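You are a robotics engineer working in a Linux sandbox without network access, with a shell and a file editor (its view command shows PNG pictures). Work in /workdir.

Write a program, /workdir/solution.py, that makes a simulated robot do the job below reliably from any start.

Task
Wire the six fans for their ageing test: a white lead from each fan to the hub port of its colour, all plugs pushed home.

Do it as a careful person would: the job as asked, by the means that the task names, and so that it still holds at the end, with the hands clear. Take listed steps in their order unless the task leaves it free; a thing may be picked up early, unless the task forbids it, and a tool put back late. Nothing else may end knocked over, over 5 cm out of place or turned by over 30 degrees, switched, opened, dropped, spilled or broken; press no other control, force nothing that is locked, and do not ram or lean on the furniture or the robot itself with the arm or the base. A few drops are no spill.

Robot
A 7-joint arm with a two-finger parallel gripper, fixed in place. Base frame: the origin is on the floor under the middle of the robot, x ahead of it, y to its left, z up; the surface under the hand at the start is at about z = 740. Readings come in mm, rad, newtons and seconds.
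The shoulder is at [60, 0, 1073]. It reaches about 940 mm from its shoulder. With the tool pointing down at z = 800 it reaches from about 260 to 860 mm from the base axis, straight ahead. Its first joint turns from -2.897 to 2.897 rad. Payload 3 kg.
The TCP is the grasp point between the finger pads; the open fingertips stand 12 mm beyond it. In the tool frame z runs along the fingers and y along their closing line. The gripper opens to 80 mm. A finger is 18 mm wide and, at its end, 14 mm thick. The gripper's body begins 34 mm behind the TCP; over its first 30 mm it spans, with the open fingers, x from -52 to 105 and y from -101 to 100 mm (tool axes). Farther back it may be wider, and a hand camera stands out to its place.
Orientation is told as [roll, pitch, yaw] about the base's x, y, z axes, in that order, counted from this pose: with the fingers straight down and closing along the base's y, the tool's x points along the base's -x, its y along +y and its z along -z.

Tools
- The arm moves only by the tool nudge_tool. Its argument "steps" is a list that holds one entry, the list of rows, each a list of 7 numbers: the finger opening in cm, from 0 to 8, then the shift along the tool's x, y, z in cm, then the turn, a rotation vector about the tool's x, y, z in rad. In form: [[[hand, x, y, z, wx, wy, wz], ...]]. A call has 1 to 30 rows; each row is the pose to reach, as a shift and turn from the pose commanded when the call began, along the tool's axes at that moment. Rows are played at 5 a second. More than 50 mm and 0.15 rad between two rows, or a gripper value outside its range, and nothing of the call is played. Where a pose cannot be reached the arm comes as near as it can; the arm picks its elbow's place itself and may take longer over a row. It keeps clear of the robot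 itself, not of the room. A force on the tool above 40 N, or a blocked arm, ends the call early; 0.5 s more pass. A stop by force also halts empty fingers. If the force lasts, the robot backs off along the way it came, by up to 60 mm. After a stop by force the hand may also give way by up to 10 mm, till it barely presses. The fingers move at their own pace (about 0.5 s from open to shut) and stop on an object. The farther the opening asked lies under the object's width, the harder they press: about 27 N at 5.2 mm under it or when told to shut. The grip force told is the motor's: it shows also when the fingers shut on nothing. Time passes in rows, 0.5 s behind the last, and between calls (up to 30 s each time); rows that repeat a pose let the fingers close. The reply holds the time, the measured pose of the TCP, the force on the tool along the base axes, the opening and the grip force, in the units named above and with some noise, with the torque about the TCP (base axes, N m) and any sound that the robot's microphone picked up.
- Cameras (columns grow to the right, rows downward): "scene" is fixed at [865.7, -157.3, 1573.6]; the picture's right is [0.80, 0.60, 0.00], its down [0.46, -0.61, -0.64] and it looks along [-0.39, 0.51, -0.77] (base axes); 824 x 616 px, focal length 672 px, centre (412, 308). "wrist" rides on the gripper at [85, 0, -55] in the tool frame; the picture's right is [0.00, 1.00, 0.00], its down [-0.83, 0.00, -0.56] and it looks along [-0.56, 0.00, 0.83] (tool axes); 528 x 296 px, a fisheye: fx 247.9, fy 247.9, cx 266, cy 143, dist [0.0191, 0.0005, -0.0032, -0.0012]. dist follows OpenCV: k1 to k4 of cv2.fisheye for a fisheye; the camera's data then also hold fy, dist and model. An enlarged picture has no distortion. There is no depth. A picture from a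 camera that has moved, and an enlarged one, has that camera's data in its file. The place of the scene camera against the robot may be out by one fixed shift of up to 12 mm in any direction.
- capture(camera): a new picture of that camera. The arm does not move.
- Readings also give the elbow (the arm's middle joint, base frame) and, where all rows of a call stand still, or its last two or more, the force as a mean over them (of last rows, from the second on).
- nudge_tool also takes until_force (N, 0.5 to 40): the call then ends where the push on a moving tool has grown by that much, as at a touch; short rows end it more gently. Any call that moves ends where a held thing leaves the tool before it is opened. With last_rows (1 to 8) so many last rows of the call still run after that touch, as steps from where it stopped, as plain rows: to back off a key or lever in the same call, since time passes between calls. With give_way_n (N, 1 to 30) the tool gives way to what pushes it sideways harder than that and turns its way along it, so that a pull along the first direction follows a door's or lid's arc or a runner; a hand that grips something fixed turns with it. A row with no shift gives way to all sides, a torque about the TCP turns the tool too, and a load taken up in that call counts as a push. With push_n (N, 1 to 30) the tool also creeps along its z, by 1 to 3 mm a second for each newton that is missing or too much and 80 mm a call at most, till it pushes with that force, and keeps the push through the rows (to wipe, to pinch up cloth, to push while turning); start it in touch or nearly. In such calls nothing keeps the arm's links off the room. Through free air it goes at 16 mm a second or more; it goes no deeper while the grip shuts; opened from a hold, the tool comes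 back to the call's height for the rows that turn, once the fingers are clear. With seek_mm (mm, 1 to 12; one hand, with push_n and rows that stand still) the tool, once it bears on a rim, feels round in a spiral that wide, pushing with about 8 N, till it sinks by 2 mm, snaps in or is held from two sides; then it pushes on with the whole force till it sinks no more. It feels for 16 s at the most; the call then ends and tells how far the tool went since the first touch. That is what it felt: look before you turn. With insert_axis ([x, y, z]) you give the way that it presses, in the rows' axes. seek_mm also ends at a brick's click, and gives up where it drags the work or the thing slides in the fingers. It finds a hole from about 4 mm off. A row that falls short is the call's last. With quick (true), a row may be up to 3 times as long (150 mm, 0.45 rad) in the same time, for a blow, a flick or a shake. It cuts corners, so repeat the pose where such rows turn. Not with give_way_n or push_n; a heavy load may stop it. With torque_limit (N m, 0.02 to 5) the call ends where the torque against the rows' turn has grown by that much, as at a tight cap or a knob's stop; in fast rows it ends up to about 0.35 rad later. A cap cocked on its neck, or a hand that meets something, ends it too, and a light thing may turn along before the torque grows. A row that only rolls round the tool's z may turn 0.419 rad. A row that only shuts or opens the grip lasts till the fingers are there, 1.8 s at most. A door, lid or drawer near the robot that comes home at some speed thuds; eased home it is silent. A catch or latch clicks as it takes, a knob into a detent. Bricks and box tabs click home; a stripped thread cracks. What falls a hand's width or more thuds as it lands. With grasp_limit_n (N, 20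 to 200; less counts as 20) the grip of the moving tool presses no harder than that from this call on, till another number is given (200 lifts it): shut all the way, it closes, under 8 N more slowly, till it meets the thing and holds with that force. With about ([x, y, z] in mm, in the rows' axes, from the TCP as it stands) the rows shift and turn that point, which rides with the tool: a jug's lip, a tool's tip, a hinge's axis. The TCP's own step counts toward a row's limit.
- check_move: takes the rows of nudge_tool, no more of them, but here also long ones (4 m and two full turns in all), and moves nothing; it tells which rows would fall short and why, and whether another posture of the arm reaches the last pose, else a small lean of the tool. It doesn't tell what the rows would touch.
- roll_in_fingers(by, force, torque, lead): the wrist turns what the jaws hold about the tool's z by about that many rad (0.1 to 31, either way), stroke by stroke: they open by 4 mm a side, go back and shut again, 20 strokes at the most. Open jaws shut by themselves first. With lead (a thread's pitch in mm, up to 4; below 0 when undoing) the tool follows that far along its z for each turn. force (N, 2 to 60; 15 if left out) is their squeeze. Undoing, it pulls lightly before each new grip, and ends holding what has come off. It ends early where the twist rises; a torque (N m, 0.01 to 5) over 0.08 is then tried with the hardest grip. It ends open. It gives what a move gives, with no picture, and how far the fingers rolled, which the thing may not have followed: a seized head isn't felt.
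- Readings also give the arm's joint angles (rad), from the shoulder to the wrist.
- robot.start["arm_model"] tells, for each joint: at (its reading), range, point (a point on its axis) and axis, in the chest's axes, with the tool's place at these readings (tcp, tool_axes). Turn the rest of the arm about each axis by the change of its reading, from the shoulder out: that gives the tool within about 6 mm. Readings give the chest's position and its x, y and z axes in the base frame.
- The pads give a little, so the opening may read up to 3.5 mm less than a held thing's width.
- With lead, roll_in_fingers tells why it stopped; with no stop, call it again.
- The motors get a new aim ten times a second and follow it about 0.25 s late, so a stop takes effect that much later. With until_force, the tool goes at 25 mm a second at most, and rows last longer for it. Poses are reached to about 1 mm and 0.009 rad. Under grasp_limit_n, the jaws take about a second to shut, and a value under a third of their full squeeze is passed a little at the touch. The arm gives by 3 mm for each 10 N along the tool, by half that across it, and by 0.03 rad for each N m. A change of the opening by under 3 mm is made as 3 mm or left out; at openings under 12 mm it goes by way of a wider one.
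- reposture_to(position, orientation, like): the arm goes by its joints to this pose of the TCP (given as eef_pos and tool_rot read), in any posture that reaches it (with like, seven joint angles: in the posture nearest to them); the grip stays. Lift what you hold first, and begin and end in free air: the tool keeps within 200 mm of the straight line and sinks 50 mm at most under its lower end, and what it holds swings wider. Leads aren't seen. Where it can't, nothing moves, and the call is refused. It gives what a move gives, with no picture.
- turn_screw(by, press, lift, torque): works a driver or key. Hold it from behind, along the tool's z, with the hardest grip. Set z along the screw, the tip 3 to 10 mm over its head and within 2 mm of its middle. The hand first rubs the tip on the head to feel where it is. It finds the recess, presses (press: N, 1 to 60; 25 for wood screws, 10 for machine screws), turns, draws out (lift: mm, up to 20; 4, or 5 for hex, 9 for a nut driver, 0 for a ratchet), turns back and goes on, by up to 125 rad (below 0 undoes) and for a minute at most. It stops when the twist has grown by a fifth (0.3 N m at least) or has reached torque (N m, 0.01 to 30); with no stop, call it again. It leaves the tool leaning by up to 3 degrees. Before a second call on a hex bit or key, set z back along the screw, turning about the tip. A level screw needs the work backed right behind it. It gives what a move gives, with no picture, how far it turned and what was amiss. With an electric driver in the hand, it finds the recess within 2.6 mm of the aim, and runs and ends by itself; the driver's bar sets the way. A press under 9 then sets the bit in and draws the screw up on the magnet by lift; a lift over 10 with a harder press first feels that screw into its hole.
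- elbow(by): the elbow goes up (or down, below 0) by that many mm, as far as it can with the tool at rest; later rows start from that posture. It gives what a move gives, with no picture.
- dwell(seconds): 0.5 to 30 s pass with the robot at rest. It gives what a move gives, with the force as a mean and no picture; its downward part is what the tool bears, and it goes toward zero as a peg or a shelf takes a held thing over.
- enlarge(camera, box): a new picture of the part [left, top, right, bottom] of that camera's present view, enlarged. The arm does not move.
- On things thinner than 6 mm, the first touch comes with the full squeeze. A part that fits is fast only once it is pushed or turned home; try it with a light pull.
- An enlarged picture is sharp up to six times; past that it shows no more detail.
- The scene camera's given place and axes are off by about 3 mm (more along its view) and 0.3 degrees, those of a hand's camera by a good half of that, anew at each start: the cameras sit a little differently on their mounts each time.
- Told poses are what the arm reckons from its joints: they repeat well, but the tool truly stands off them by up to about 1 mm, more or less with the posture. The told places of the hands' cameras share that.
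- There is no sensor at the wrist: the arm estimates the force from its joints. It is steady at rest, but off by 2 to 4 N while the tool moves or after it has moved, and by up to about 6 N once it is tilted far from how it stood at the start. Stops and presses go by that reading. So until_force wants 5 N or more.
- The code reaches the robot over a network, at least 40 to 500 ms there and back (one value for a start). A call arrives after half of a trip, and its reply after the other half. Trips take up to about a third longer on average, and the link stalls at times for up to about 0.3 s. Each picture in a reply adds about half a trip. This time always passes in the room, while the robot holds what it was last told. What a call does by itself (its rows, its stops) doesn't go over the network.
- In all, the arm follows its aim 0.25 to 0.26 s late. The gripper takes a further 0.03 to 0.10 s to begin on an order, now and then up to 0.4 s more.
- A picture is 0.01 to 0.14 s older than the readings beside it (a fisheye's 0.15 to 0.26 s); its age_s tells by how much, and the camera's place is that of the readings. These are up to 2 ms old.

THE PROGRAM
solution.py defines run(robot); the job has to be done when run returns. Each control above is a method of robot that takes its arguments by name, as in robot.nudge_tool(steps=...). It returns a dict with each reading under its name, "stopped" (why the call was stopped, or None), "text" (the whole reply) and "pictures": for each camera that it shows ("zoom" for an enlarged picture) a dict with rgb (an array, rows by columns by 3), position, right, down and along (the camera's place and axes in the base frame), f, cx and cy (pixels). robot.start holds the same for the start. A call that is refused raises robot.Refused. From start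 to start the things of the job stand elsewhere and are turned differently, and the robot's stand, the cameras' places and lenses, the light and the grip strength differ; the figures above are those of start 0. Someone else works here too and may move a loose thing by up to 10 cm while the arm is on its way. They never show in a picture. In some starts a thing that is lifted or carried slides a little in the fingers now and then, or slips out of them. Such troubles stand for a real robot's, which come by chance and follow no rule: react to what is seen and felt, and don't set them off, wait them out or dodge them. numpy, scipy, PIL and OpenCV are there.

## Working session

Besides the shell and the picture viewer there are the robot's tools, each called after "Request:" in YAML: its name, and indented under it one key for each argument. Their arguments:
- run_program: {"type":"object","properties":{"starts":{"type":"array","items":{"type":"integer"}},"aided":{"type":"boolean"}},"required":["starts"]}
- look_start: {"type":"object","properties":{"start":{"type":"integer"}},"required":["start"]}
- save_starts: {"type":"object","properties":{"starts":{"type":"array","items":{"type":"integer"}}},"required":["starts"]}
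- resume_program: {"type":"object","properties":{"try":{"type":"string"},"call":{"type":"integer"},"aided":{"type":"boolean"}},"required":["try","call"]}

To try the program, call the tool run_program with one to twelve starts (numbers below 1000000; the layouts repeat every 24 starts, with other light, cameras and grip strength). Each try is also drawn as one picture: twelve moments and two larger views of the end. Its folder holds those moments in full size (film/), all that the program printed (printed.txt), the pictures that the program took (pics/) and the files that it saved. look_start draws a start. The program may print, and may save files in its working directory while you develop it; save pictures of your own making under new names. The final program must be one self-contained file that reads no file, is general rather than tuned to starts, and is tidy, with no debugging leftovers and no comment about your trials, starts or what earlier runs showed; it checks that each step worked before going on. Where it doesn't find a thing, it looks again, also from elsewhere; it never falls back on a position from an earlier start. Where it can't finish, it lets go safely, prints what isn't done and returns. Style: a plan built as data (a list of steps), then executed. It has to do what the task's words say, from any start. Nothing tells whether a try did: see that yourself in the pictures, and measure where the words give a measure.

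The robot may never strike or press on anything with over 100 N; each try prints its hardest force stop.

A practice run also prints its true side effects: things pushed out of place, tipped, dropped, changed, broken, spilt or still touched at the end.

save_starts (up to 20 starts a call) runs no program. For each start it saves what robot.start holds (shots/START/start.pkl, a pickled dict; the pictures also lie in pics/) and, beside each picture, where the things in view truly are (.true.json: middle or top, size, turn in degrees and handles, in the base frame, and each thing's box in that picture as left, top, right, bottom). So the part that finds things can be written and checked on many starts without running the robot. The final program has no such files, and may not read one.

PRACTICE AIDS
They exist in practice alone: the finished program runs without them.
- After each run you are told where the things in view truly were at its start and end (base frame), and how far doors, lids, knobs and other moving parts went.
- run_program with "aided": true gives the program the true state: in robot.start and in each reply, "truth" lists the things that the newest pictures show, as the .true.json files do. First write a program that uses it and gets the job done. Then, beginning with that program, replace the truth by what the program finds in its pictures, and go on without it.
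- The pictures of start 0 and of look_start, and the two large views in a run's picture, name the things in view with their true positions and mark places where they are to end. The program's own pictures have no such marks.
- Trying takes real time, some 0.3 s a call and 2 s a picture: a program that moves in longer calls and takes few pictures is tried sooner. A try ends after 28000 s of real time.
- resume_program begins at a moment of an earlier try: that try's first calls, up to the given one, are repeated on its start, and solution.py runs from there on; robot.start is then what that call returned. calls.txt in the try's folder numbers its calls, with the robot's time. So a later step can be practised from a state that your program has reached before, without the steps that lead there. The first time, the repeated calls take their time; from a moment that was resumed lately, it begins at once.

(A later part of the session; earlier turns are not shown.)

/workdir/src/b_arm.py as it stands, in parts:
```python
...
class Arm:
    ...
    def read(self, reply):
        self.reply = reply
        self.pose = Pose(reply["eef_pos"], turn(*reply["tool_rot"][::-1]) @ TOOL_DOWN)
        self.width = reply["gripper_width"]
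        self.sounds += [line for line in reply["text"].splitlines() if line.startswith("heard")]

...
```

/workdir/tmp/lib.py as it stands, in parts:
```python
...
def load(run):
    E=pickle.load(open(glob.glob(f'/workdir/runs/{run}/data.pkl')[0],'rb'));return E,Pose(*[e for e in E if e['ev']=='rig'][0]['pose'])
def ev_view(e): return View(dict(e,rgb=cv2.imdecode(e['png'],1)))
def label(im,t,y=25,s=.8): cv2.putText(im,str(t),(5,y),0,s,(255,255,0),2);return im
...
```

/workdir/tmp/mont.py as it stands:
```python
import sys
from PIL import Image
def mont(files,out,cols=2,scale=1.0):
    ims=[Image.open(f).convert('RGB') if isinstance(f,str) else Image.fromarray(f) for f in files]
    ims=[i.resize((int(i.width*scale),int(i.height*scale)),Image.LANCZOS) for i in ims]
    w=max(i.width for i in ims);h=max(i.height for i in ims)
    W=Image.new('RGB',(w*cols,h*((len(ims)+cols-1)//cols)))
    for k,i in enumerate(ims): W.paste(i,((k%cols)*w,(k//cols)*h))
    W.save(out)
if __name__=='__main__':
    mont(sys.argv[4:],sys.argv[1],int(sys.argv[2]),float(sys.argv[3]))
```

```bash
cd /workdir && cat src/c_rig.py src/d_plugs.py src/e_trace.py
```

```text
# ---------------------------------------------------------------- finding the rig

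def spot_hub(view, around, radius, yaws, scale):
    """The best match for the row of coloured labels on the hub's black top: score, rig pose."""
    count, pitch = int(2 * radius / scale), int(round(PORT_PITCH / scale))
    best = 0.0, None
    for yaw in yaws:
        plane = Pose(around + HUB_HEIGHT * UP, turn(yaw)) @ Pose([-radius, -radius, 0])
        rgb, covered = view.flatten(plane, scale, (count, count))
        light = np.log(rgb.astype(np.float32) + 30)
        light[~covered] = np.nan
        box = np.ones(int(24 / scale) | 1, np.float32)
        mean = cv2.sepFilter2D(light, -1, box / len(box), box / len(box))
        red, green, blue = cv2.split(mean)
        value, tint = np.maximum(np.maximum(red, green), blue), (red - green) + 1j * (green - blue)
        behind = int(round(32 / scale))
        contrast = np.minimum(value[:, :-behind] - value[:, behind:], 1.2)
        change = np.minimum(abs(tint[pitch:] - tint[:-pitch]), 0.8)[:, :-behind]
        rows = count - 5 * pitch
        score = np.nan_to_num(np.min([contrast[k * pitch:][:rows] for k in range(6)], 0)
                              * np.mean([change[k * pitch:][:rows] for k in range(5)], 0))
        row, column = np.unravel_index(score.argmax(), score.shape)
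        if score[row, column] > best[0]:
            origin = [column * scale - 16, row * scale + 2.5 * PORT_PITCH, -HUB_HEIGHT]
            best = score[row, column], plane @ Pose(origin)
    return best


def spot_holes(view, middle, half_width, scale):
    """The sockets seen round this pose on the rig's front: (match, kind, place, colour) each."""
    half_height = 18
    plane = middle @ Pose([0, -half_width, -half_height], np.roll(np.eye(3), 1, 0))
    rgb, _ = view.flatten(plane, scale, (int(2 * half_width / scale), int(2 * half_height / scale)))
    vivid = 2.0 * rgb.max(2).astype(np.float32) - rgb.min(2)
    y, z = np.meshgrid(*(scale * np.arange(-round(half / scale), round(half / scale) + 1) for half in (11, 7)))
    outside = {FLAT: np.maximum(abs(y) - 7.0, abs(z) - 3.2), ROUND: np.hypot(y, z) - 3.7}
    holes = []
    for kind, distance in outside.items():
        template = np.clip(distance / 0.8 + 0.5, 0, 1).astype(np.float32)
        match = cv2.matchTemplate(vivid, template, cv2.TM_CCOEFF_NORMED)
        peaks = (match == ndimage.maximum_filter(match, int(15 / scale))) & (match > 0.65)
        for row, column in np.argwhere(peaks):
            surround = rgb[row:row + len(y), column:column + len(y[0])][distance > 1].astype(float)
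            colour = np.median(surround, 0)
            even = np.percentile(norm(surround - colour), 85) < 0.25 * norm(colour)
            if even and np.ptp(colour) > 0.12 * colour.max() + 5:
                place = plane([column * scale + y.max(), row * scale + z.max(), 0])
                holes.append((match[row, column], kind, place, colour))
    return [hole for hole in holes
            if not any(other[0] > hole[0] and norm(other[2] - hole[2]) < 20 for other in holes)]


def hue(colour):
    red, green, blue = colour
    return np.arctan2(np.sqrt(3) * (green - blue), 2 * red - green - blue)


def colour_name(colour):
    names = {"orange": 28, "yellow": 55, "green": 130, "blue": 210, "purple": 265, "pink": 340}
    return min(names, key=lambda name: abs(wrap(hue(colour) - np.radians(names[name]))))


Socket = namedtuple("Socket", "kind colour pose")
Rig = namedtuple("Rig", "pose circuits")


def measure_rig(arm, guess):
    """Look closely at the hub and both rows of fans; a circuit is {FLAT: port, ROUND: fan}."""
    def look_at_row(rig, side, kind, count):
        for back, aside, height in ((120, 0, 175), (135, 25, 200), (110, -25, 165)):
            arm.reach(camera_pose(rig([-back, 0.9 * side + aside, height]), rig.yaw, CAMERA_LEAN))
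            middle = rig @ Pose([0, side, SOCKET_HEIGHT])
            view = arm.look(middle([[0, -130, 0], [0, 130, 0]]))
            holes = [hole for hole in spot_holes(view, middle, 135, 0.2) if hole[1] == kind]
            if len(holes) == count:
                holes.sort(key=lambda hole: hole[2] @ rig.R[:, 1])
                return view, np.array([hole[2] for hole in holes]), [hole[3] for hole in holes]
        raise Trouble(f"cannot make out the {kind} sockets")

    view, ports, port_colours = look_at_row(guess, 0, FLAT, 6)
    ports = np.array([view.slide(port, ports.mean(0), UP) for port in ports])
    step = np.polyfit(np.arange(6), ports, 1)[0]
    ports = view.eye.p + (ports - view.eye.p) * PORT_PITCH / norm(step)
    rig = Pose(ports.mean(0) - SOCKET_HEIGHT * UP, turn(np.arctan2(-step[0], step[1])))
    fans, fan_colours = [], []
    for side in (-250, 250):
        view, places, colours = look_at_row(rig, side, ROUND, 3)
        fans += [view.slide(place, ports.mean(0), UP) for place in places]
        fan_colours += colours
    apart = np.array([[abs(wrap(hue(fan) - hue(port))) for port in port_colours] for fan in fan_colours])
    pairs = linear_sum_assignment(apart ** 2)
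    if apart[pairs].max() > 0.5:
        raise Trouble("the fans' colours do not match the hub's")
    circuits = []
    for fan, port in zip(*pairs):
        name = colour_name(fan_colours[fan])
        circuits.append({FLAT: Socket(FLAT, name, Pose(ports[port], rig.R)),
                         ROUND: Socket(ROUND, name, Pose(fans[fan], rig.R))})
    return Rig(rig, circuits)


def overviews(arm):
    """Pictures in which to search for the hub: the scene's, then the wrist's all round."""
    yield View(arm.robot.start["pictures"]["scene"])
    for yaw in np.clip(bearing(arm.pose.p) + np.array([0.0, 0.7, -0.7, -1.4, 1.4]), -1.6, 1.6):
        ahead = Pose(NOMINAL_TABLE * UP, turn(yaw))
        arm.reach(camera_pose(ahead([450, 0, 480]), yaw, 0.5))
        yield arm.look(ahead(lattice((450, 900), (-380, 380), (HUB_HEIGHT,))))
        yield View(arm.call("capture", camera="scene")["pictures"]["scene"])


def find_rig(arm):
    for view in overviews(arm):
        yaws = np.radians(np.arange(-120, 121, 4))
        score, guess = spot_hub(view, np.array([400, 0, NOMINAL_TABLE]), 950, yaws, 4.0)
        if score < 0.1:
            continue
        try:
            arm.reach(camera_pose(guess([-220, 0, 450]), guess.yaw, 0.35))
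            arm.calibrate()
            view = arm.look(guess(lattice((-70, 110), (-190, 190), (HUB_HEIGHT,))))
            score, guess = spot_hub(view, guess.p, 200, guess.yaw + np.radians(np.arange(-8, 9)), 2.0)
            if score > 0.1:
                return measure_rig(arm, guess)
        except Trouble as trouble:
            print(f"Looking for the hub again: {trouble}.")
    raise Trouble("the hub and the fans were not found")


# ---------------------------------------------------------------- finding the plugs

def rings(*sections):
    """Points on circles round the x axis; a section is (x, radius)."""
    circle = heading(np.arange(16) * np.pi / 8)
    return np.vstack([np.column_stack([np.full(16, x), radius * circle]) for x, radius in sections])


def rounded_box(half, radius):
    corners = lattice(*[(-1, 1)] * 3)[:, None]
    bulge = lattice(*[(0, 1)] * 3)[1:]
    return (corners * (np.subtract(half, radius) + radius * bulge / norm(bulge)[:, None])).reshape(-1, 3)


BOOT_END = -BODY_HALF - BOOT_LENGTH
TIP_END = BODY_HALF + TIP_LENGTH
BOOT = rings((-BODY_HALF, 3.7), (BOOT_END, 2.45))
CABLE_STUB = rings((BOOT_END, 2.6), (BOOT_END - 8, 3.2))
BODY = {FLAT: rounded_box((BODY_HALF, 8.0, 4.5), 1.0),
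        ROUND: rings((-13.2, 5.3), (-12.8, 5.5), (13.2, 5.5), (13.6, 5.3))}
TIP = {FLAT: lattice((BODY_HALF, TIP_END), (-6, 6), (-2.25, 2.25)),
       ROUND: rings((BODY_HALF, 2.75), (TIP_END, 2.75))}

Plug = namedtuple("Plug", "kind pose match socket", defaults=[None])


def outline(view, kind, pose, count=90):
    """Points on the seen outline of a plug's white parts, and their outward normals in the picture."""
    parts = BODY[kind], BOOT, CABLE_STUB
    pixels = [view.project(pose(part)).astype(np.float32) for part in parts]
    hulls = [cv2.convexHull(part, returnPoints=False)[:, 0] for part in pixels]
    sides = [np.roll(part[hull], -1, 0) - part[hull] for part, hull in zip(pixels, hulls)]
    normals = [side[:, ::-1] * [1, -1] / norm(side)[:, None] for side in sides]
    spacing = norm(sides[0]).sum() / count
    points, outward = [], []
    for k in (0, 1):
        run = np.r_[0, np.cumsum(norm(sides[k]))]
        along = np.interp(np.arange(0, run[-1] - 1e-3, spacing), run, np.arange(len(run)))
        side, share = along.astype(int), along[:, None] % 1
        corners = parts[k][hulls[k]]
        edge = corners[side] * (1 - share) + np.roll(corners, -1, 0)[side] * share
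        seen = view.project(pose(edge))
        free = np.ones(len(edge), bool)
        for other in {0, 1, 2} - {k}:
            beyond = seen @ normals[other].T - (pixels[other][hulls[other]] * normals[other]).sum(1)
            free &= beyond.max(1) > 0.5 * spacing
        points.append(edge[free])
        outward.append(normals[k][side][free])
    return np.vstack(points), np.vstack(outward)


def fit_plug(view, white, kind, guess, freedom, searches=(2.5, 1.5, 1.0, 0.7), edge=outline):
    """Move a plug's outline onto the edges of the white; freedom is the guess's spread, as a twist."""
    pose, moved = guess, np.zeros(6)
    stiffness = np.diag(1 / np.square(freedom))
    for search in searches:
        points, outward = edge(view, kind, pose)
        pixels = view.project(pose(points))
        per_mm = view.f / view.eye.inverse(pose.p)[2]
        offsets = np.linspace(-search, search, 41)
        across = pixels[:, None] + outward[:, None] * offsets[:, None] * per_mm
        gap = outward[:, None] * max(0.2 * per_mm, 1.0)
        fall = sample(white, across - gap) - sample(white, across + gap)
        best = (fall * (1 - 0.4 * (offsets / search) ** 2)).argmax(1)
        inside = np.median(sample(white, pixels - outward * per_mm))
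        strength = np.clip(fall[np.arange(len(best)), best] / (0.1 * inside + 1e-6) - 0.5, 0, 1)
        slopes = np.column_stack([((view.project(pose.nudged(0.01 * axis)(points)) - pixels) * outward).sum(1)
                                  for axis in np.eye(6)]) / (0.01 * per_mm)
        twist = np.zeros(6)
        for _ in range(5):
            weight = strength / (1 + ((offsets[best] - slopes @ twist) / (0.25 * search)) ** 2) / 0.4 ** 2
            twist = np.linalg.solve(slopes.T * weight @ slopes + stiffness,
                                    slopes.T * weight @ offsets[best] - stiffness @ moved)
        pose, moved = pose.nudged(twist), moved + twist
    return Plug(kind, pose, np.mean(strength * (abs(offsets[best] - slopes @ twist) < 0.45)))


def whiteness(rgb, valid, scale):
    """0 on the ground and about 1 on narrow white things, but for the table's long light edge."""
    pale = np.where(valid, rgb.min(2), 255).astype(np.uint8)
    kernel = np.ones((int(36 / scale) | 1,) * 2, np.uint8)
    ground = cv2.morphologyEx(cv2.medianBlur(pale, 5), cv2.MORPH_OPEN, kernel)
    if len(pale) * scale > 250:
        line = np.ones((int(220 / scale) | 1, 1), np.uint8)
        widened = cv2.dilate(pale, np.ones((1, 3), np.uint8))
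        ground = np.maximum(ground, cv2.morphologyEx(widened, cv2.MORPH_OPEN, line))
    rise = cv2.subtract(pale, ground) * valid
    peak = cv2.dilate(cv2.medianBlur(rise, 3), np.ones((int(14 / scale) | 1,) * 2, np.uint8))
    peak = cv2.blur(peak.astype(np.float32), (int(8 / scale) | 1,) * 2)
    least = np.maximum(0.6 * ground + 25, 0.6 * np.percentile(peak, 95))
    return np.minimum(rise / np.maximum(peak, least), 1.2)


class TopView(View):
    """Pictures taken from one place, joined into a view straight down on the table."""

    def __init__(self, views, rig, low, high, scale):
        size = tuple(int(extent / scale) for extent in np.subtract(high, low))
        self.plane = rig @ Pose([low[0], high[1], CABLE_RADIUS], np.diag([1.0, -1.0, -1.0]))
        self.eye, self.scale = Pose(views[0].eye.p, self.plane.R), scale
        foot = self.plane.inverse(self.eye.p) / scale
        self.f, self.centre = -foot[2], foot[:2]
        white, total = np.zeros((2, *size[::-1]), np.float32)
        open_table = np.ones(size[::-1], np.uint8)
        for front, half_width in ((0, HUB_HALF_WIDTH), (12, RIG_HALF_WIDTH)):
            block = np.vstack([lattice((front, 400), (-half_width, half_width), (0,)),
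                               lattice((front, 400), (17 - half_width, half_width - 17), (58,))])
            cv2.fillConvexPoly(open_table, cv2.convexHull(self.project(rig(block)).astype(np.int32)), 0)
        for view in views:
            rgb, covered = view.flatten(self.plane, scale, size)
            if not covered.any():
                continue
            left, top, width, height = cv2.boundingRect(covered.astype(np.uint8))
            part = np.s_[top:top + height, left:left + width]
            margin = cv2.distanceTransform(np.pad(covered[part].astype(np.uint8), 1), cv2.DIST_L1, 3)[1:-1, 1:-1]
            white[part] += margin * whiteness(rgb[part], covered[part] & (open_table[part] > 0), scale)
            total[part] += margin
        self.white = white / np.maximum(total, 1e-3)

    def on_table(self, pixels, height=CABLE_RADIUS):
        flat = self.plane(np.pad(np.atleast_2d(pixels) * self.scale, ((0, 0), (0, 1))))
        drop = self.eye.p[2] - self.plane.p[2]
        return self.eye.p + (flat - self.eye.p) * (1 - (height - CABLE_RADIUS) / drop)


def find_plugs(top, wanted):
    """The plugs that lie on the table at places for which wanted holds."""
    thick = cv2.distanceTransform((top.white > 0.4).astype(np.uint8), cv2.DIST_L2, 5) * top.scale
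    peaks = (thick > 4.0) & (thick >= ndimage.maximum_filter(thick, int(7 / top.scale)))
    soft = cv2.GaussianBlur(np.minimum(top.white, 0.8) / 0.8, (0, 0), 0.5 / top.scale)
    swollen = ndimage.maximum_filter(top.white, int(6 / top.scale))
    shifts = lattice(*[np.arange(-12, 12.1, 1.0)] * 2) / top.scale
    seeds, found = [], []
    for row, column in sorted(np.argwhere(peaks), key=lambda peak: -thick[tuple(peak)]):
        seed = np.array([column, row], float)
        if any(norm(seed - other) * top.scale < 10 for other in seeds) or not wanted(top.on_table(seed)[0]):
            continue
        seeds.append(seed)
        near = shifts[sample(thick, seed + shifts) > 3.6]
        yaws = np.radians(np.arange(0, 360, 6))
        backward = -np.pad(heading(yaws), ((0, 0), (0, 1)))[:, None] * np.arange(4, 30, 2)[:, None]
        yaws = yaws[sample(swollen, top.project(top.on_table(seed) + backward)).min(1) > 0.4]
        for kind, roll, height in ((FLAT, 0.0, 4.5), (ROUND, 0.0, 5.5), (FLAT, np.pi / 2, 8.0)):
            best = 0.3, None
            for yaw in yaws:
                pose = Pose(top.on_table(seed, height)[0], turn(yaw, 0, roll))
                points, outward = outline(top, kind, pose, 40)
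                pixels = top.project(pose(points)) + near[:, None]
                step = outward * 1.1 / top.scale
                score = (sample(soft, pixels - step) - sample(soft, pixels + step)).mean(1)
                if score.max() > best[0]:
                    best = score.max(), Pose(top.on_table(seed + near[score.argmax()], height)[0], pose.R)
            if best[1]:
                freedom = (2, 0.5, 2, 0.03, 0.1, 0.03) if roll else (2, 2, 0.5, 0.03, 0.03, 0.1)
                plug = fit_plug(top, top.white, kind, best[1], freedom)
                found.append(plug._replace(match=plug.match - 0.1 * bool(roll)))
                if plug.match > 0.85:
                    seeds.append(top.project(plug.pose.p))
    plugs = []
    for plug in sorted(found, key=lambda plug: -plug.match):
        if plug.match > 0.5 and all(norm(plug.pose.p - other.pose.p) > 10 for other in plugs):
            plugs.append(plug)
    return plugs


def end_outline(view, kind, pose):
    """The outline of a held plug without its flanks, which lie in the shade of the pads."""
    points, outward = outline(view, kind, pose, 120)
    ends = abs(outward[:, 1]) > 0.5
    return points[ends], outward[ends]


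def refind_plug(view, kind, guess, twists, freedom, edge=outline):
    """A plug that is off the table, searched for at these twists from the guess."""
    white = cv2.GaussianBlur(np.sqrt(view.rgb.min(2).astype(np.float32)), (0, 0), 1.0)
    step = 0.6 * view.f / view.eye.inverse(guess.p)[2]

    def contrast(pose):
        points, outward = edge(view, kind, pose)
        pixels = view.project(pose(points))
        return np.clip(sample(white, pixels - step * outward) - sample(white, pixels + step * outward), -1, 3).mean()

    best = max((guess.nudged(twist) for twist in twists), key=contrast)
    return fit_plug(view, white ** 2, kind, best, freedom, (1.5, 1.0, 0.7, 0.7), edge)

# ---------------------------------------------------------------- following the cables

def cable_end(top, plug):
    """Where a plug's cable starts in the picture (in mm) and its heading there."""
    start, onward = top.project(plug.pose([[BOOT_END, 0, 0], [BOOT_END - 5, 0, 0]])) * top.scale
    return start, np.arctan2(*(onward - start)[::-1])


def unlike_cable(top, places, angles):
    """How little the picture looks like a cable that runs through these places at these angles."""
    across = heading(angles + np.pi / 2)
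    pixels = places / top.scale
    slant = ((pixels - top.centre) * across).sum(-1) / top.f
    radius = across * (np.hypot(1, slant) * CABLE_RADIUS / top.scale)[..., None]
    left_out, left, middle, right, right_out = (sample(top.white, pixels + k * radius)
                                                for k in (-1.5, -0.5, 0, 0.5, 1.5))
    core = np.minimum(middle, np.minimum(left, right))
    edges = np.clip(np.array([core - left_out, core - right_out]) / (0.75 * np.maximum(middle, 0.3)), 0, 1)
    return 1.5 * np.clip(1 - core / 0.5, 0, 1) + 1.0 * (1 - edges.max(0)) + 0.15 * (1 - edges.min(0))


def follow_cable(top, plug, others):
    """The likeliest course of the cable from a plug to each of the others: {index: (cost, path)}.

    Under the index None is its course as far as it can be seen, whatever it ends in.
    """
    bends = np.array([0, 0.04, 0.09, 0.15, 0.22, 0.32, 0.45])
    bends = np.r_[bends, -bends[1:]]
    place, angle = cable_end(top, plug)
    places, angles, bend, cost = place[None], np.array([angle]), np.zeros(1), np.zeros(1)
    goals = [cable_end(top, other) for other in others]
    history, arrivals = [(places, None)], {None: (0.0, 0, 0)}
    for step in range(1, int(1.2 * CABLE_LENGTH / STRIDE)):
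        parent, new_bend = np.repeat(np.arange(len(cost)), len(bends)), np.tile(bends, len(cost))
        places = places[parent] + STRIDE * heading(angles[parent] + new_bend / 2)
        angles = angles[parent] + new_bend
        cost = (cost[parent] + unlike_cable(top, places, angles)
                + 3 * new_bend ** 2 + 8 * (new_bend - bend[parent]) ** 2)
        keep = np.argsort(cost)
        keep = keep[cost[keep] < cost.min() + 22]
        state = np.column_stack([places, wrap(angles) * 12])
        for cell, most in ((0.7, 1), (8.0, 10)):
            cells = np.floor(state[keep] / cell) @ [1e8, 1e4, 1]
            order = np.argsort(cells, kind="stable")
            rank = np.arange(len(keep)) - np.searchsorted(cells[order], cells[order])
            keep = keep[np.sort(order[rank < most])]
        keep = keep[np.argsort(cost[keep] + 12 * (sample(top.white, places[keep] / top.scale) < 0.3))[:400]]
        places, angles, bend, cost = places[keep], angles[keep], new_bend[keep], cost[keep]
        history.append((places, parent[keep]))
        if step * STRIDE <= CABLE_LENGTH:
            arrivals[None] = min(arrivals[None], (cost.min() - 0.6 * step, step, cost.argmin()))
        wrong_length = 3 * np.log1p(((step * STRIDE - CABLE_LENGTH) / 15) ** 2)
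        for index, (goal, goal_angle) in enumerate(goals):
            apart = norm(places - goal)
            total = cost + wrong_length + 0.15 * apart ** 2 + 6 * wrap(angles + np.pi - goal_angle) ** 2
            best = total.argmin()
            if apart[best] < 8 and total[best] < arrivals.get(index, (np.inf,))[0]:
                arrivals[index] = total[best], step, best
    courses = {}
    for index, (total, step, best) in arrivals.items():
        path = []
        for places, parents in history[step::-1]:
            path.append(places[best])
            best = None if parents is None else parents[best]
        courses[index] = total, top.on_table(np.array(path[::-1]) / top.scale)
    return courses


def resampled(path, count):
    run = np.r_[0, np.cumsum(norm(np.diff(path, axis=0)))]
    return np.column_stack([np.interp(np.linspace(0, run[-1], count), run, values) for values in path.T])


def times_beneath(top, path, other):
    """How often a cable passes beneath another: its middle line is shaded there, the other's is not."""
    lines = [top.project(resampled(line, 900)) for line in (path, other)]
    gaps = cdist(*lines) * top.scale
    count = 0.0
    for spans in ndimage.find_objects(ndimage.label(gaps < 5)[0]):
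        if gaps[spans].min() < 2.5:
            shades = [sample(top.white, line[span]) + 0.01 for line, span in zip(lines, spans)]
            own, others = (shade.min() / np.percentile(shade, 75) for shade in shades)
            count += np.clip(0.5 + (others - own) / 0.16, 0, 1)
    return count
```

```bash
cd /workdir && cat tmp/lg.sh; cat tmp/lib.py; cat tmp/sv.py; cat tmp/t30.py; cat tmp/judge.py; ls runs/011_start9 | head -80 | tr '\n' ' '
```

```text
#!/bin/bash
# compact log
grep -v -e ' let_go$' -e ' carry$' -e ' push_home$' -e 'check_seat$' -e ' review$' -e '\] \[ *-\?0\.[0-9]* .*42\. \?\]$' runs/$1/log.txt | awk '!/   c[0-9]/ || /pop|stopped|thud|left/' | grep -v 'heard: snap' | sed -e "s/[(')]//g" -e 's/  */ /g' -e 's/ len \[.*//' | cut -c1-${2:-170}
import glob,json,pickle,time,sys,os
sys.path.insert(0,'/workdir/tmp')
from PIL import Image
from mont import mont
for _f in sorted(glob.glob('/workdir/src/[a-y]_*.py')): exec(compile(open(_f).read(),_f,'exec'))
def pic(f):
    p=json.load(open(f[:-3]+'json'));p['rgb']=np.array(Image.open(f).convert('RGB'));p['position']=np.array(p['position']);return p
np.set_printoptions(linewidth=200,suppress=True)
def draw(im,view,plug,k=1,col=None):
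    pts,_=outline(view,plug.kind,plug.pose)
    for q in view.project(plug.pose(pts)): cv2.circle(im,tuple(int(round(((c+.5)*k-.5)*16)) for c in q),12,col or ((255,0,0) if plug.kind==FLAT else (0,200,0)),-1,cv2.LINE_AA,4)
def grey(top): return np.repeat(np.clip(top.white*200,0,255).astype(np.uint8)[...,None],3,2)
def load(run):
    E=pickle.load(open(glob.glob(f'/workdir/runs/{run}/data.pkl')[0],'rb'));return E,Pose(*[e for e in E if e['ev']=='rig'][0]['pose'])
def ev_view(e): return View(dict(e,rgb=cv2.imdecode(e['png'],1)))
def label(im,t,y=25,s=.8): cv2.putText(im,str(t),(5,y),0,s,(255,255,0),2);return im
class FakeArm:
    def __init__(s,views): s.v=list(views)
    def travel(s,*a): pass
    def look(s,*a): return s.v.pop(0)
def fake_bench(circ,rig,views):
    R=Rig(rig,[{k:Socket(k,c[k][0],Pose(c[k][1],rig.R)) for k in c} for c in circ]);return Bench(FakeArm(views),R)
def replay(run,n):
    E,rig=load(run);b=fake_bench([e for e in E if e['ev']=='rig'][0]['circ'],rig,[ev_view(e) for e in E if e.get('ctx')=='survey' and e['n']==n])
    S=[s for c in b.rig.circuits for s in c.values()]
    for k,p,R,m,so in [e for e in E if e['ev']=='survey' and e['n']==n][0]['plugs']:
        if so: s=min(S,key=lambda s:norm(s.pose.p-p));b.plugs[k].append(Plug(k,Pose(p,R),m,s));b.home.add(s)
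    b.survey();return b
import sys,glob,cv2,numpy as np
sys.path.insert(0,'/workdir/tmp')
from mont import mont
run=sys.argv[1];sel=[int(a) for a in sys.argv[2:]]
fs=sorted(glob.glob(f'/workdir/runs/{run}/survey*.png'))
if sel: fs=[fs[k-1] for k in sel]
ims=[]
for f in fs:
    im=cv2.imread(f)[40:500,80:1150,::-1].copy();cv2.putText(im,f[-6:-4],(10,440),0,1.5,(255,255,0),2);ims.append(im)
mont(ims,'/workdir/tmp/a.png',*((4,.45) if len(ims)>9 else (3,.58) if len(ims)>4 else (2,.75)))
exec(open('/workdir/tmp/lib.py').read())
from multiprocessing import Pool
def one(a):
    run,n=a.split(',');n=int(n)
    E,rig=load(run);b=replay(run,n);e=[e for e in E if e.get('ctx')=='take' and e['n']==n][0];v=ev_view(e)
    k=e['socket'][0];m=v.slide(v.eye([*(np.array(v.rgb.shape[1::-1])/2-v.centre),v.f]),rig.p,UP)
    lead=min(b.leads,key=lambda l:norm(l.plugs[k].pose.p-m)+500*bool(l.plugs[k].socket));p=lead.plugs[k];m=rig.inverse(p.pose.p)[:2]
    top=TopView([v],rig,m-55,m+55,.25);seen=b.recognise(top,p);G=[]
    if seen: lead.plugs[k]=seen;G=list(plug_grips(b,top,lead,k))
    t=time.time();S=sorted(shifts(b,top if seen else None,lead,k),key=lambda s:s.cost);t=time.time()-t
    big=TopView([ev_view(e) for e in E if e.get('ctx')=='survey' and e['n']==n],rig,m-[190,130],m+[70,130],.8);im=grey(big)
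    P=lambda q:big.project(q).round().astype(np.int32)
    for q in P(raised_strands(b,lead,k)): cv2.circle(im,tuple(map(int,q)),2,(80,120,255),-1)
    for s,col in list(zip(S,[(255,0,0),(0,200,0)]))[::-1]:
        sp=s.grip.tool@s.grip.held;h=s.grip.opening/2+14.5
        cv2.polylines(im,[P(sp([[-9,-h,0],[9,-h,0],[9,h,0],[-9,h,0]]))],True,col,1);cv2.arrowedLine(im,tuple(map(int,P(sp.p))),tuple(map(int,P(s.end.p))),col,1)
        cv2.polylines(im,[P(s.result([[-13,0,0],[22,0,0]]))],False,col,3)
    return label(np.rot90(im).copy(),f"{run[9:]},{n} g{len(G)} {int(bool(seen))} {[round(s.cost) for s in S[:2]]} {t:.1f}s",16,.5)
mont(Pool(2).map(one,sys.argv[1:]),'tmp/a.png',6,1)
exec(open('/workdir/tmp/lib.py').read())
for d in sorted(glob.glob(f'/workdir/runs/{sys.argv[1]}*/data.pkl')):
    run=d.split('/')[-2];E,rig=load(run);circ=[e for e in E if e['ev']=='rig'][0]['circ'];N=max(e.get('n',0) for e in E);res={}
    for e in E:
        if e.get('n')==N and e.get('truth'):
            T=e['truth']
            for a,b,c in zip(T,T[1:],T[2:]):
                if [t['name'] for t in (a,b,c)]==['test lead','flat plug','round plug']:
                    out=[]
                    for k,t in ((FLAT,b),(ROUND,c)):
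                        col,p=min((x[k] for x in circ),key=lambda s:norm(s[1]-t['centre']));q=Pose(p,rig.R).inverse(t['centre'])+[8,0,0]
                        out.append((col[:3],round(q[0],1)) if norm(q)<8 else ('-',0))
                    res[out[0][0],out[1][0]]=(float(out[0][1]),float(out[1][1]))
    print(run,'OK' if len(res)==6 and all(a==b!='-' for a,b in res) else 'FAIL',' '.join(f"{a if a==b else a+'/'+b}{v}".replace(' ','') for (a,b),v in res.items()))
calls.txt data.pkl film film.png log.txt pics printed.txt solution.py survey01.png survey02.png survey03.png survey04.png survey05.png survey06.png survey07.png survey08.png survey09.png survey10.png survey11.png survey12.png survey13.png survey14.png survey15.png survey16.png survey17.png survey18.png survey19.png survey20.png survey21.png survey22.png survey23.png survey24.png survey25.png survey26.png survey27.png survey28.png survey29.png survey30.png survey31.png survey32.png survey33.png survey34.png survey35.png survey36.png survey37.png survey38.png survey39.png survey40.png survey41.png survey42.png survey43.png survey44.png survey45.png survey46.png survey47.png survey48.png survey49.png survey50.png survey51.png survey52.png survey53.png survey54.png survey55.png survey56.png survey57.png survey58.png 
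```

```bash
cd /workdir && tmp/lg.sh 011_start9 150 | head -70; python tmp/sv.py 011_start9 1 5 8 9 10 12
```

```text
 22 15 rig [566.5 524.4 741.6] 45.0 cam [ 0.8 0.7 -0.8] shoulder [-729. -12.7 331.4]
 43 18 survey 1 [6, 6] sure [54, 54, 114, 114, 114, 113]
 43 18 PLAN [gre, f, 1, gre, r, -81, yel, f, -130, yel, r, -203, blu, r, 54, blu, f, 142, ora, f, -359, ora, r, -426, pin, r, 209, pin, f, 292, pur, r
 43 18 take flat green
 48 28 grip [-92.8 2.7 13.3] [ 0. -5.7 -12.1] open 28.0 stretch 542
 87 52 survey 2 [6, 6] sure [224, 109, 109, 227, 227, 228]
 87 52 take round green
 92 61 grip [-110. -81.4 13.3] [ 0. -5.7 -6.9] open 23.0 stretch 529
 136 88 survey 3 [6, 6] sure [162, 153, 153, 248, 248, 232]
 136 88 take flat yellow
 141 96 grip [ -57.2 -131.8 13.3] [ 0. -5.7 30.1] open 28.0 stretch 591
 178 122 survey 4 [6, 6] sure [164, 247, 247, 164, 175, 233]
 178 122 take round yellow
 183 130 draw_clear
 184 130 SHIFTS 27 plug [ -11 -203] | 4 b47 [ -70 -205] | 4 b59 [ -68 -205] | 5 b71 [ -67 -228]
 186 133 grip [ -56.7 -229.4 13.6] [ 0. -17.2 26.4] open 13.0 stretch 594
 195 142 TROUBLE take the plug first had to be drawn clear
 214 148 survey 5 [6, 6] sure [161, 243, 161, 177, 229, 243]
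 214 148 PLAN [yel, r, -203, blu, r, 54, blu, f, 142, pin, r, 209, pin, f, 292, pur, r, 322, pur, f, 403, ora, f, -359, ora, r, -426]
 214 148 take round yellow
 218 157 grip [ -73.2 -204.9 13.3] [-0. -5.7 32.7] open 23.0 stretch 594
 254 183 survey 6 [6, 6] sure [163, 256, 163, 169, 231, 260]
 254 183 take round blue
 258 191 draw_clear
 259 191 SHIFTS 20 plug [-131 54] | 3 b0 [-112 95] | 9 b95 [-231 55] | 10 b107 [-234 92]
 259 191 grip [-141.6 59.5 15.3] [ 0. 0. -24.8] open 17.0 stretch 515
 273 200 TROUBLE take the plug first had to be drawn clear
 289 206 survey 7 [6, 6] sure [167, 257, 167, 171, 260, 233]
 289 206 PLAN [blu, r, 94, blu, f, 142, pin, r, 209, pin, f, 292, ora, f, -359, ora, r, -426, pur, r, 322, pur, f, 403]
 289 206 take round blue
 293 214 grip [-115.7 95.7 13.3] [ -0. -5.7 -22.4] open 23.0 stretch 531
 309 225 SLID 1.4 0.4
 338 242 survey 8 [6, 6] sure [166, 213, 166, 183, 214, 246]
 338 242 take flat blue
 342 249 grip [-86.7 144.6 13.3] [ 0. -5.7 -26.2] open 25.1 stretch 570
 356 259 SLID 0.8 7.9
 371 264 c224 until_force plug [-21.3 18.7 42.1] [ 0. 0.6 -0.3] miss [-15.2 0.6 0.1] F [-3. -0.1 1.5] w 14.9 26.9 stopped in row 9: TOUCH
 381 267 SLID -1.0 -5.6
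 443 283 survey 9 [6, 6] sure [157, 216, 157, 218, 188, 188]
 443 283 TROUBLE review other leads have shifted
 478 290 survey 10 [6, 6] sure [160, 216, 160, 247, 225, 189]
 478 290 PLAN [ora, f, -359, ora, r, -426, pin, r, 118, pin, f, 285, pur, r, 322, pur, f, 403]
 478 290 take flat orange
 509 300 grip [ -25.9 -362.1 14.6] [ -0. -17.2 37. ] open 28.0 stretch 684
 586 328 survey 11 [6, 5] sure [155, 157, 155, 94, 94, 127]
 586 328 take round orange
 591 338 draw_clear
 591 338 SHIFTS 9 plug [ 9 -396] | 12 b167 [ -69 -322] | 12 b179 [ -49 -346] | 13 b143 [ -67 -321]
 593 340 grip [-109.8 -283.2 11.5] [ 0. 0. -43.7] open 13.0 stretch 598
 606 350 TROUBLE take the plug first had to be drawn clear
 637 357 survey 12 [6, 5] sure [103, 137, 139, 89, 143, 89]
 637 357 PLAN [ora, r, -259, pin, r, 130, pin, f, 286, pur, r, 322, pur, f, 403]
 637 357 take round orange
 642 367 draw_clear
 642 367 SHIFTS 0 plug [ -33 -259]
 642 367 TROUBLE draw_clear the fingers have no room at the plug or along its cable
 657 371 survey 13 [6, 5] sure [103, 140, 139, 127, 145, 103]
 657 371 PLAN [ora, r, -259, pin, r, 122, pin, f, 285, pur, r, 322, pur, f, 403]
 657 371 take round orange
 663 381 draw_clear
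 663 381 SHIFTS 0 plug [ -33 -259]
 663 381 TROUBLE draw_clear the fingers have no room at the plug or along its cable
 678 386 survey 14 [6, 5] sure [102, 140, 139, 133, 102, 145]
 678 386 PLAN [ora, r, -259, pin, r, 111, pin, f, 285, pur, r, 322, pur, f, 403]
 678 386 take round orange
 682 396 draw_clear
 682 396 SHIFTS 0 plug [ -33 -259]
 682 396 TROUBLE draw_clear the fingers have no room at the plug or along its cable
 695 400 survey 15 [6, 5] sure [102, 138, 139, 126, 143, 102]
 695 400 PLAN [ora, r, -259, pin, r, 130, pin, f, 285, pur, r, 322, pur, f, 402]
```

View /workdir/tmp/a.png

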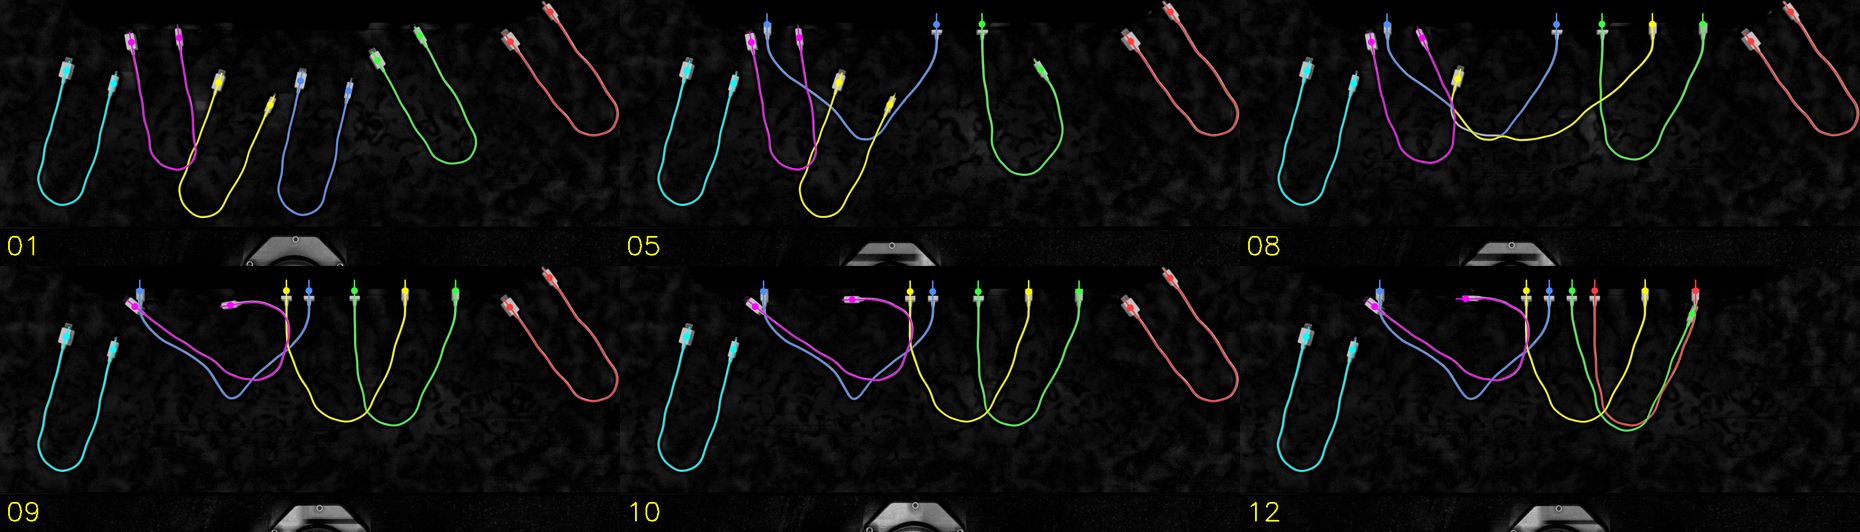

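```bash
cd /workdir && cat tmp/mont.py; cat > tmp/t40.py <<'E'
exec(open('/workdir/tmp/lib.py').read())
ims=[]
for a in sys.argv[1:]:
    run,n=a.split(',');n=int(n);E,rig=load(run)
    for e in E:
        if e.get('ctx') in('take','draw_clear') and e['n']==n:
            v=ev_view(e);ims.append(label(cv2.resize(v.rgb,None,fx=460/v.rgb.shape[1],fy=460/v.rgb.shape[1],interpolation=cv2.INTER_AREA),f"{run[9:]},{n} {e['ctx']}"))
mont(ims,'tmp/a.png',4,1)
E
python tmp/t40.py 011_start9,10 011_start9,11 011_start9,12; cp tmp/a.png tmp/b.png; python tmp/sv.py 011_start9 11 12
```

```text
import sys
from PIL import Image
def mont(files,out,cols=2,scale=1.0):
    ims=[Image.open(f).convert('RGB') if isinstance(f,str) else Image.fromarray(f) for f in files]
    ims=[i.resize((int(i.width*scale),int(i.height*scale)),Image.LANCZOS) for i in ims]
    w=max(i.width for i in ims);h=max(i.height for i in ims)
    W=Image.new('RGB',(w*cols,h*((len(ims)+cols-1)//cols)))
    for k,i in enumerate(ims): W.paste(i,((k%cols)*w,(k//cols)*h))
    W.save(out)
if __name__=='__main__':
    mont(sys.argv[4:],sys.argv[1],int(sys.argv[2]),float(sys.argv[3]))
```

View /workdir/tmp/b.png

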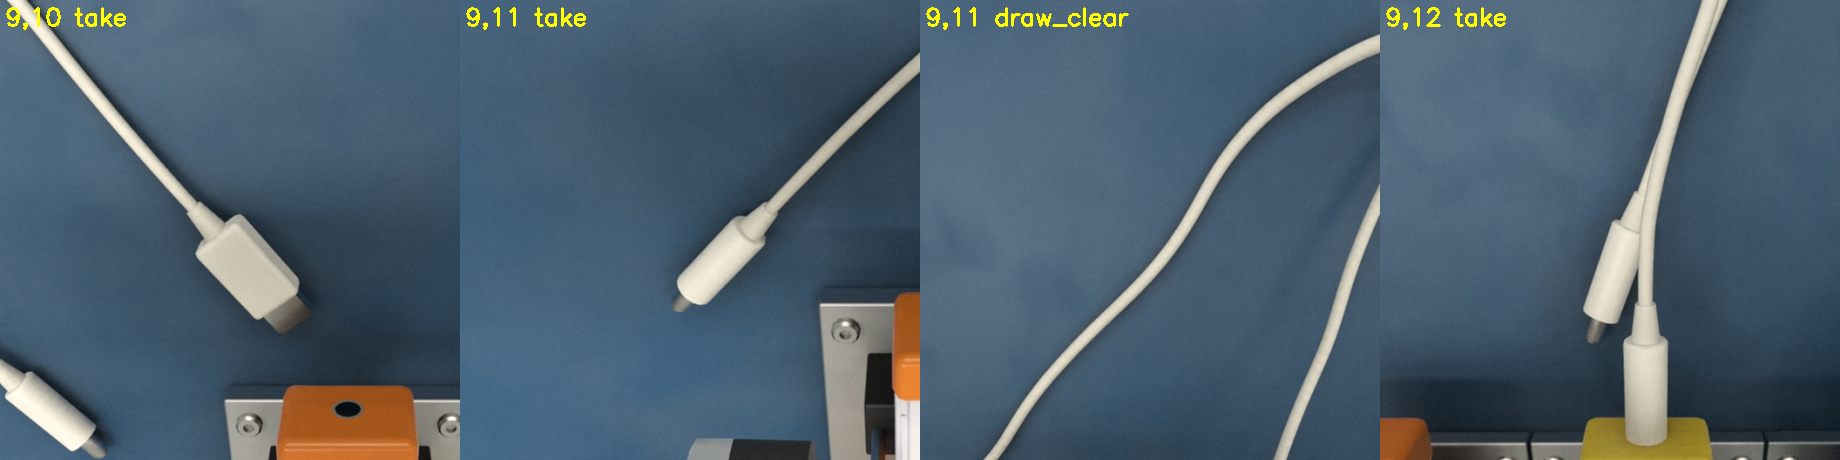

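View /workdir/tmp/a.png

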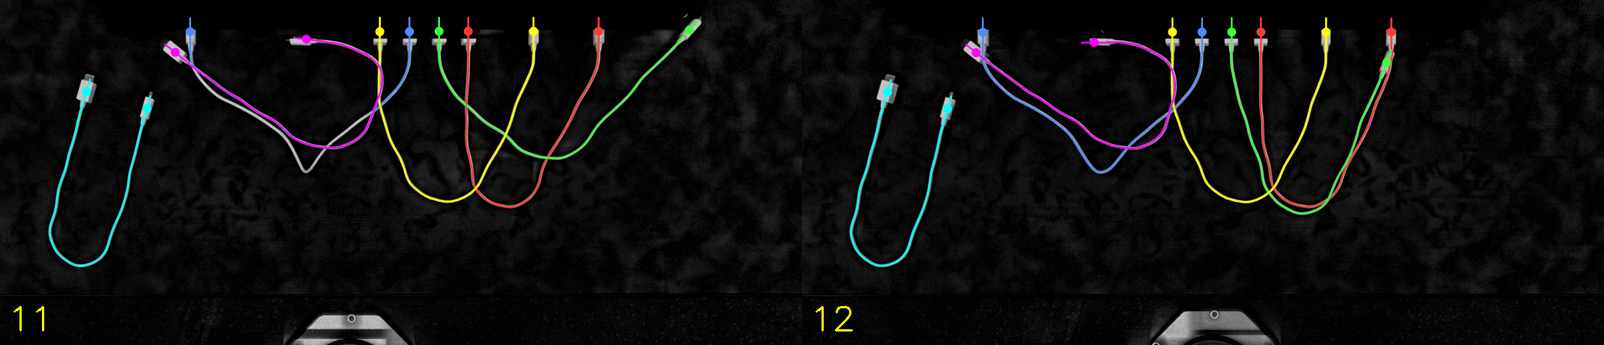

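```bash
cd /workdir && tmp/lg.sh 011_start1 130 | grep -v -e PLAN -e 'draw_clear$' -e 'first had' | sed -e 's/ sure .*//' -e 's/ open .*//' | cut -d' ' -f3- | tr '\n' ';' | sed 's/; *[0-9]* survey/\n/g' | cut -c1-330
```

```text
16 rig [ 559.6 -532.4 741.1] -45.27 cam [-0.4 -0.5 -2. ] shoulder [-729.8 19.8 331.9];16 pink [ 0. 89.9 42. ] [ -1.2 170.4 42. ];16 green [ -0. -18. 42.] [ -1.2 250.1 42. ];16 purple [-0. 54. 42.] [ -1.1 329.9 42. ]
 1 [6, 6];20 take round green;30 grip [-38.9 -45.9 15. ] [ -0. -21.8 16.2]
 2 [6, 6];58 take flat green;67 grip [-61.4 43.2 13.3] [ 0. -5.7 -19.1]
 3 [6, 6];94 TROUBLE review other leads have shifted
 4 [6, 6];101 take flat yellow;110 SHIFTS 15 plug [ -34 -140] | 31 b251 [ -34 -140] | 31 b263 [ -34 -140] | 31 b275 [ -34 -140];114 grip [-162.5 41.8 11.5] [ 0. 0. 29.6]
 5 [6, 6];128 take flat yellow;138 SHIFTS 17 plug [ -35 -134] | 29 b227 [ -35 -134] | 30 b239 [ -35 -134] | 30 b251 [ -35 -134];141 grip [-178.7 31.5 11.5] [ 0. 0. 37.4]
 6 [6, 6];156 take flat yellow;165 SHIFTS 16 plug [ -28 -132] | 26 b239 [ -28 -132] | 26 b251 [ -28 -132] | 27 b263 [ -28 -132];168 grip [-158.3 29.1 11.5] [ 0. 0. 35.8]
 7 [6, 6];183 take flat yellow;192 SHIFTS 16 plug [ -25 -132] | 27 b239 [ -25 -132] | 27 b251 [ -25 -132] | 27 b263 [ -25 -132];196 grip [-167.4 15. 11.5] [ 0. 0. 50.7]
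 8 [6, 6];211 take flat yellow;220 SHIFTS 14 plug [ -19 -126] | 31 b239 [ -19 -126] | 31 b251 [ -19 -126] | 31 b263 [ -19 -126];223 grip [-152.6 17.6 11.5] [ 0. 0. 47.2]
 9 [6, 6];238 take flat yellow;247 SHIFTS 12 plug [ -18 -126] | 32 b239 [ -18 -126] | 33 b251 [ -18 -126] | 33 b263 [ -18 -126];251 grip [-153.8 3.9 11.5] [ 0. 0. 66.1]
 10 [6, 6];267 take flat yellow;276 SHIFTS 11 plug [ -15 -124] | 32 b239 [ -15 -124] | 32 b251 [ -15 -124] | 32 b263 [ -15 -124];279 grip [-143.6 13.6 11.5] [ 0. 0. 54.3]
 11 [6, 6];295 take flat yellow;306 SHIFTS 9 plug [ -14 -123] | 28 b239 [ -14 -123] | 28 b251 [ -14 -123] | 29 b263 [ -14 -123];309 grip [-133.6 2.4 11.5] [ 0. 0. 62.6]
 12 [6, 6];324 take flat yellow;335 SHIFTS 10 plug [ -14 -123] | 28 b227 [ -14 -123] | 29 b239 [ -14 -123] | 29 b251 [ -14 -123];339 grip [-141.8 -14. 12.7] [-0. -8.6 74.1]
 13 [6, 4];355 take flat yellow;366 SHIFTS 10 plug [ -14 -123] | 31 b227 [ -14 -123] | 32 b239 [ -14 -123] | 32 b251 [ -14 -123];370 grip [-135.8 -29.3 12.7] [ 0. -8.6 92.5]
 14 [6, 5];387 take flat yellow;398 SHIFTS 8 plug [ -14 -123] | 26 b227 [ -14 -123] | 26 b239 [ -14 -123] | 26 b251 [ -14 -123];401 grip [-125.3 -13.8 13.6] [ 0. -17.2 81.2]
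 15 [6, 5];418 take flat yellow;429 SHIFTS 10 plug [ -14 -122] | 21 b215 [ -14 -122] | 21 b227 [ -14 -122] | 21 b239 [ -14 -122];432 grip [-130.5 -24. 13.6] [ 0. -17.2 81.1]
 16 [6, 5];449 take flat yellow;460 SHIFTS 12 plug [ -14 -122] | 20 b215 [ -14 -122] | 20 b227 [ -14 -122] | 21 b239 [ -14 -122];463 grip [-146.8 -45.3 11.5] [ 0. 0. 84.7]
 17 [6, 6];479 take flat yellow;490 SHIFTS 17 plug [ -17 -117] | 16 b191 [ -17 -117] | 17 b203 [ -17 -117] | 17 b215 [ -17 -117];494 grip [-156.5 -16.6 11.5] [ 0. 0. 65.3]
 18 [6, 6];510 take flat yellow;520 SHIFTS 19 plug [ -24 -104] | 15 b179 [ -24 -104] | 15 b191 [ -24 -104] | 16 b203 [ -24 -104];524 grip [-167.8 -21.7 11.5] [ 0. 0. 71.4]
 19 [6, 6];539 take flat yellow;550 SHIFTS 20 plug [-32 -89] | 13 b167 [-32 -89] | 13 b179 [-32 -89] | 14 b191 [-32 -89];554 grip [-166.7 -8.9 11.5] [ 0. 0. 36.1]
 20 [6, 6];570 take flat yellow;580 SHIFTS 23 plug [-52 -58] | 10 b143 [-77 -54] | 12 b155 [-81 -60] | 12 b167 [-52 -58];584 grip [-180.6 16. 11.5] [ 0. 0. 28.]
 21 [6, 6];598 take flat yellow;608 grip [-62.5 -46.8 15. ] [ 0. -21.8 -30. ];619 SLID 1.6 4.1
 22 [6, 6];636 take round yellow;646 SHIFTS 20 plug [ -8 -213] | 6 b95 [ -73 -172] | 6 b107 [ -74 -175] | 7 b119 [ -73 -173];649 grip [ -83.9 -155. 13.6] [ 0. -17.2 -28.5]
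 23 [6, 6];665 take round yellow;675 grip [ -64.2 -135.3 13.3] [-0. -5.7 -8.8]
 24 [6, 6];701 take flat orange;711 grip [-149.9 -310.4 13.3] [-0. -5.7 -0.7]
 25 [6, 6];738 take round orange;748 grip [ -92.9 -289.9 13.3] [ 0. -5.7 -12.8]
 26 [6, 6];776 take round blue;786 SHIFTS 12 plug [-40 161] | 15 b0 [-50 133] | 25 b203 [-40 161] | 25 b215 [-40 161];786 grip [-52.5 155.3 16.5] [ 0. -8.6 10.8];792 TROUBLE shut_on the fingers shut to 0.0 mm on what should be 11.0 mm wide;survey 27 [6, 6];take round blue;SHIFTS 12 plug [-39 161] | 9 b0 [-43 117] | 26 b203 [-39 
```

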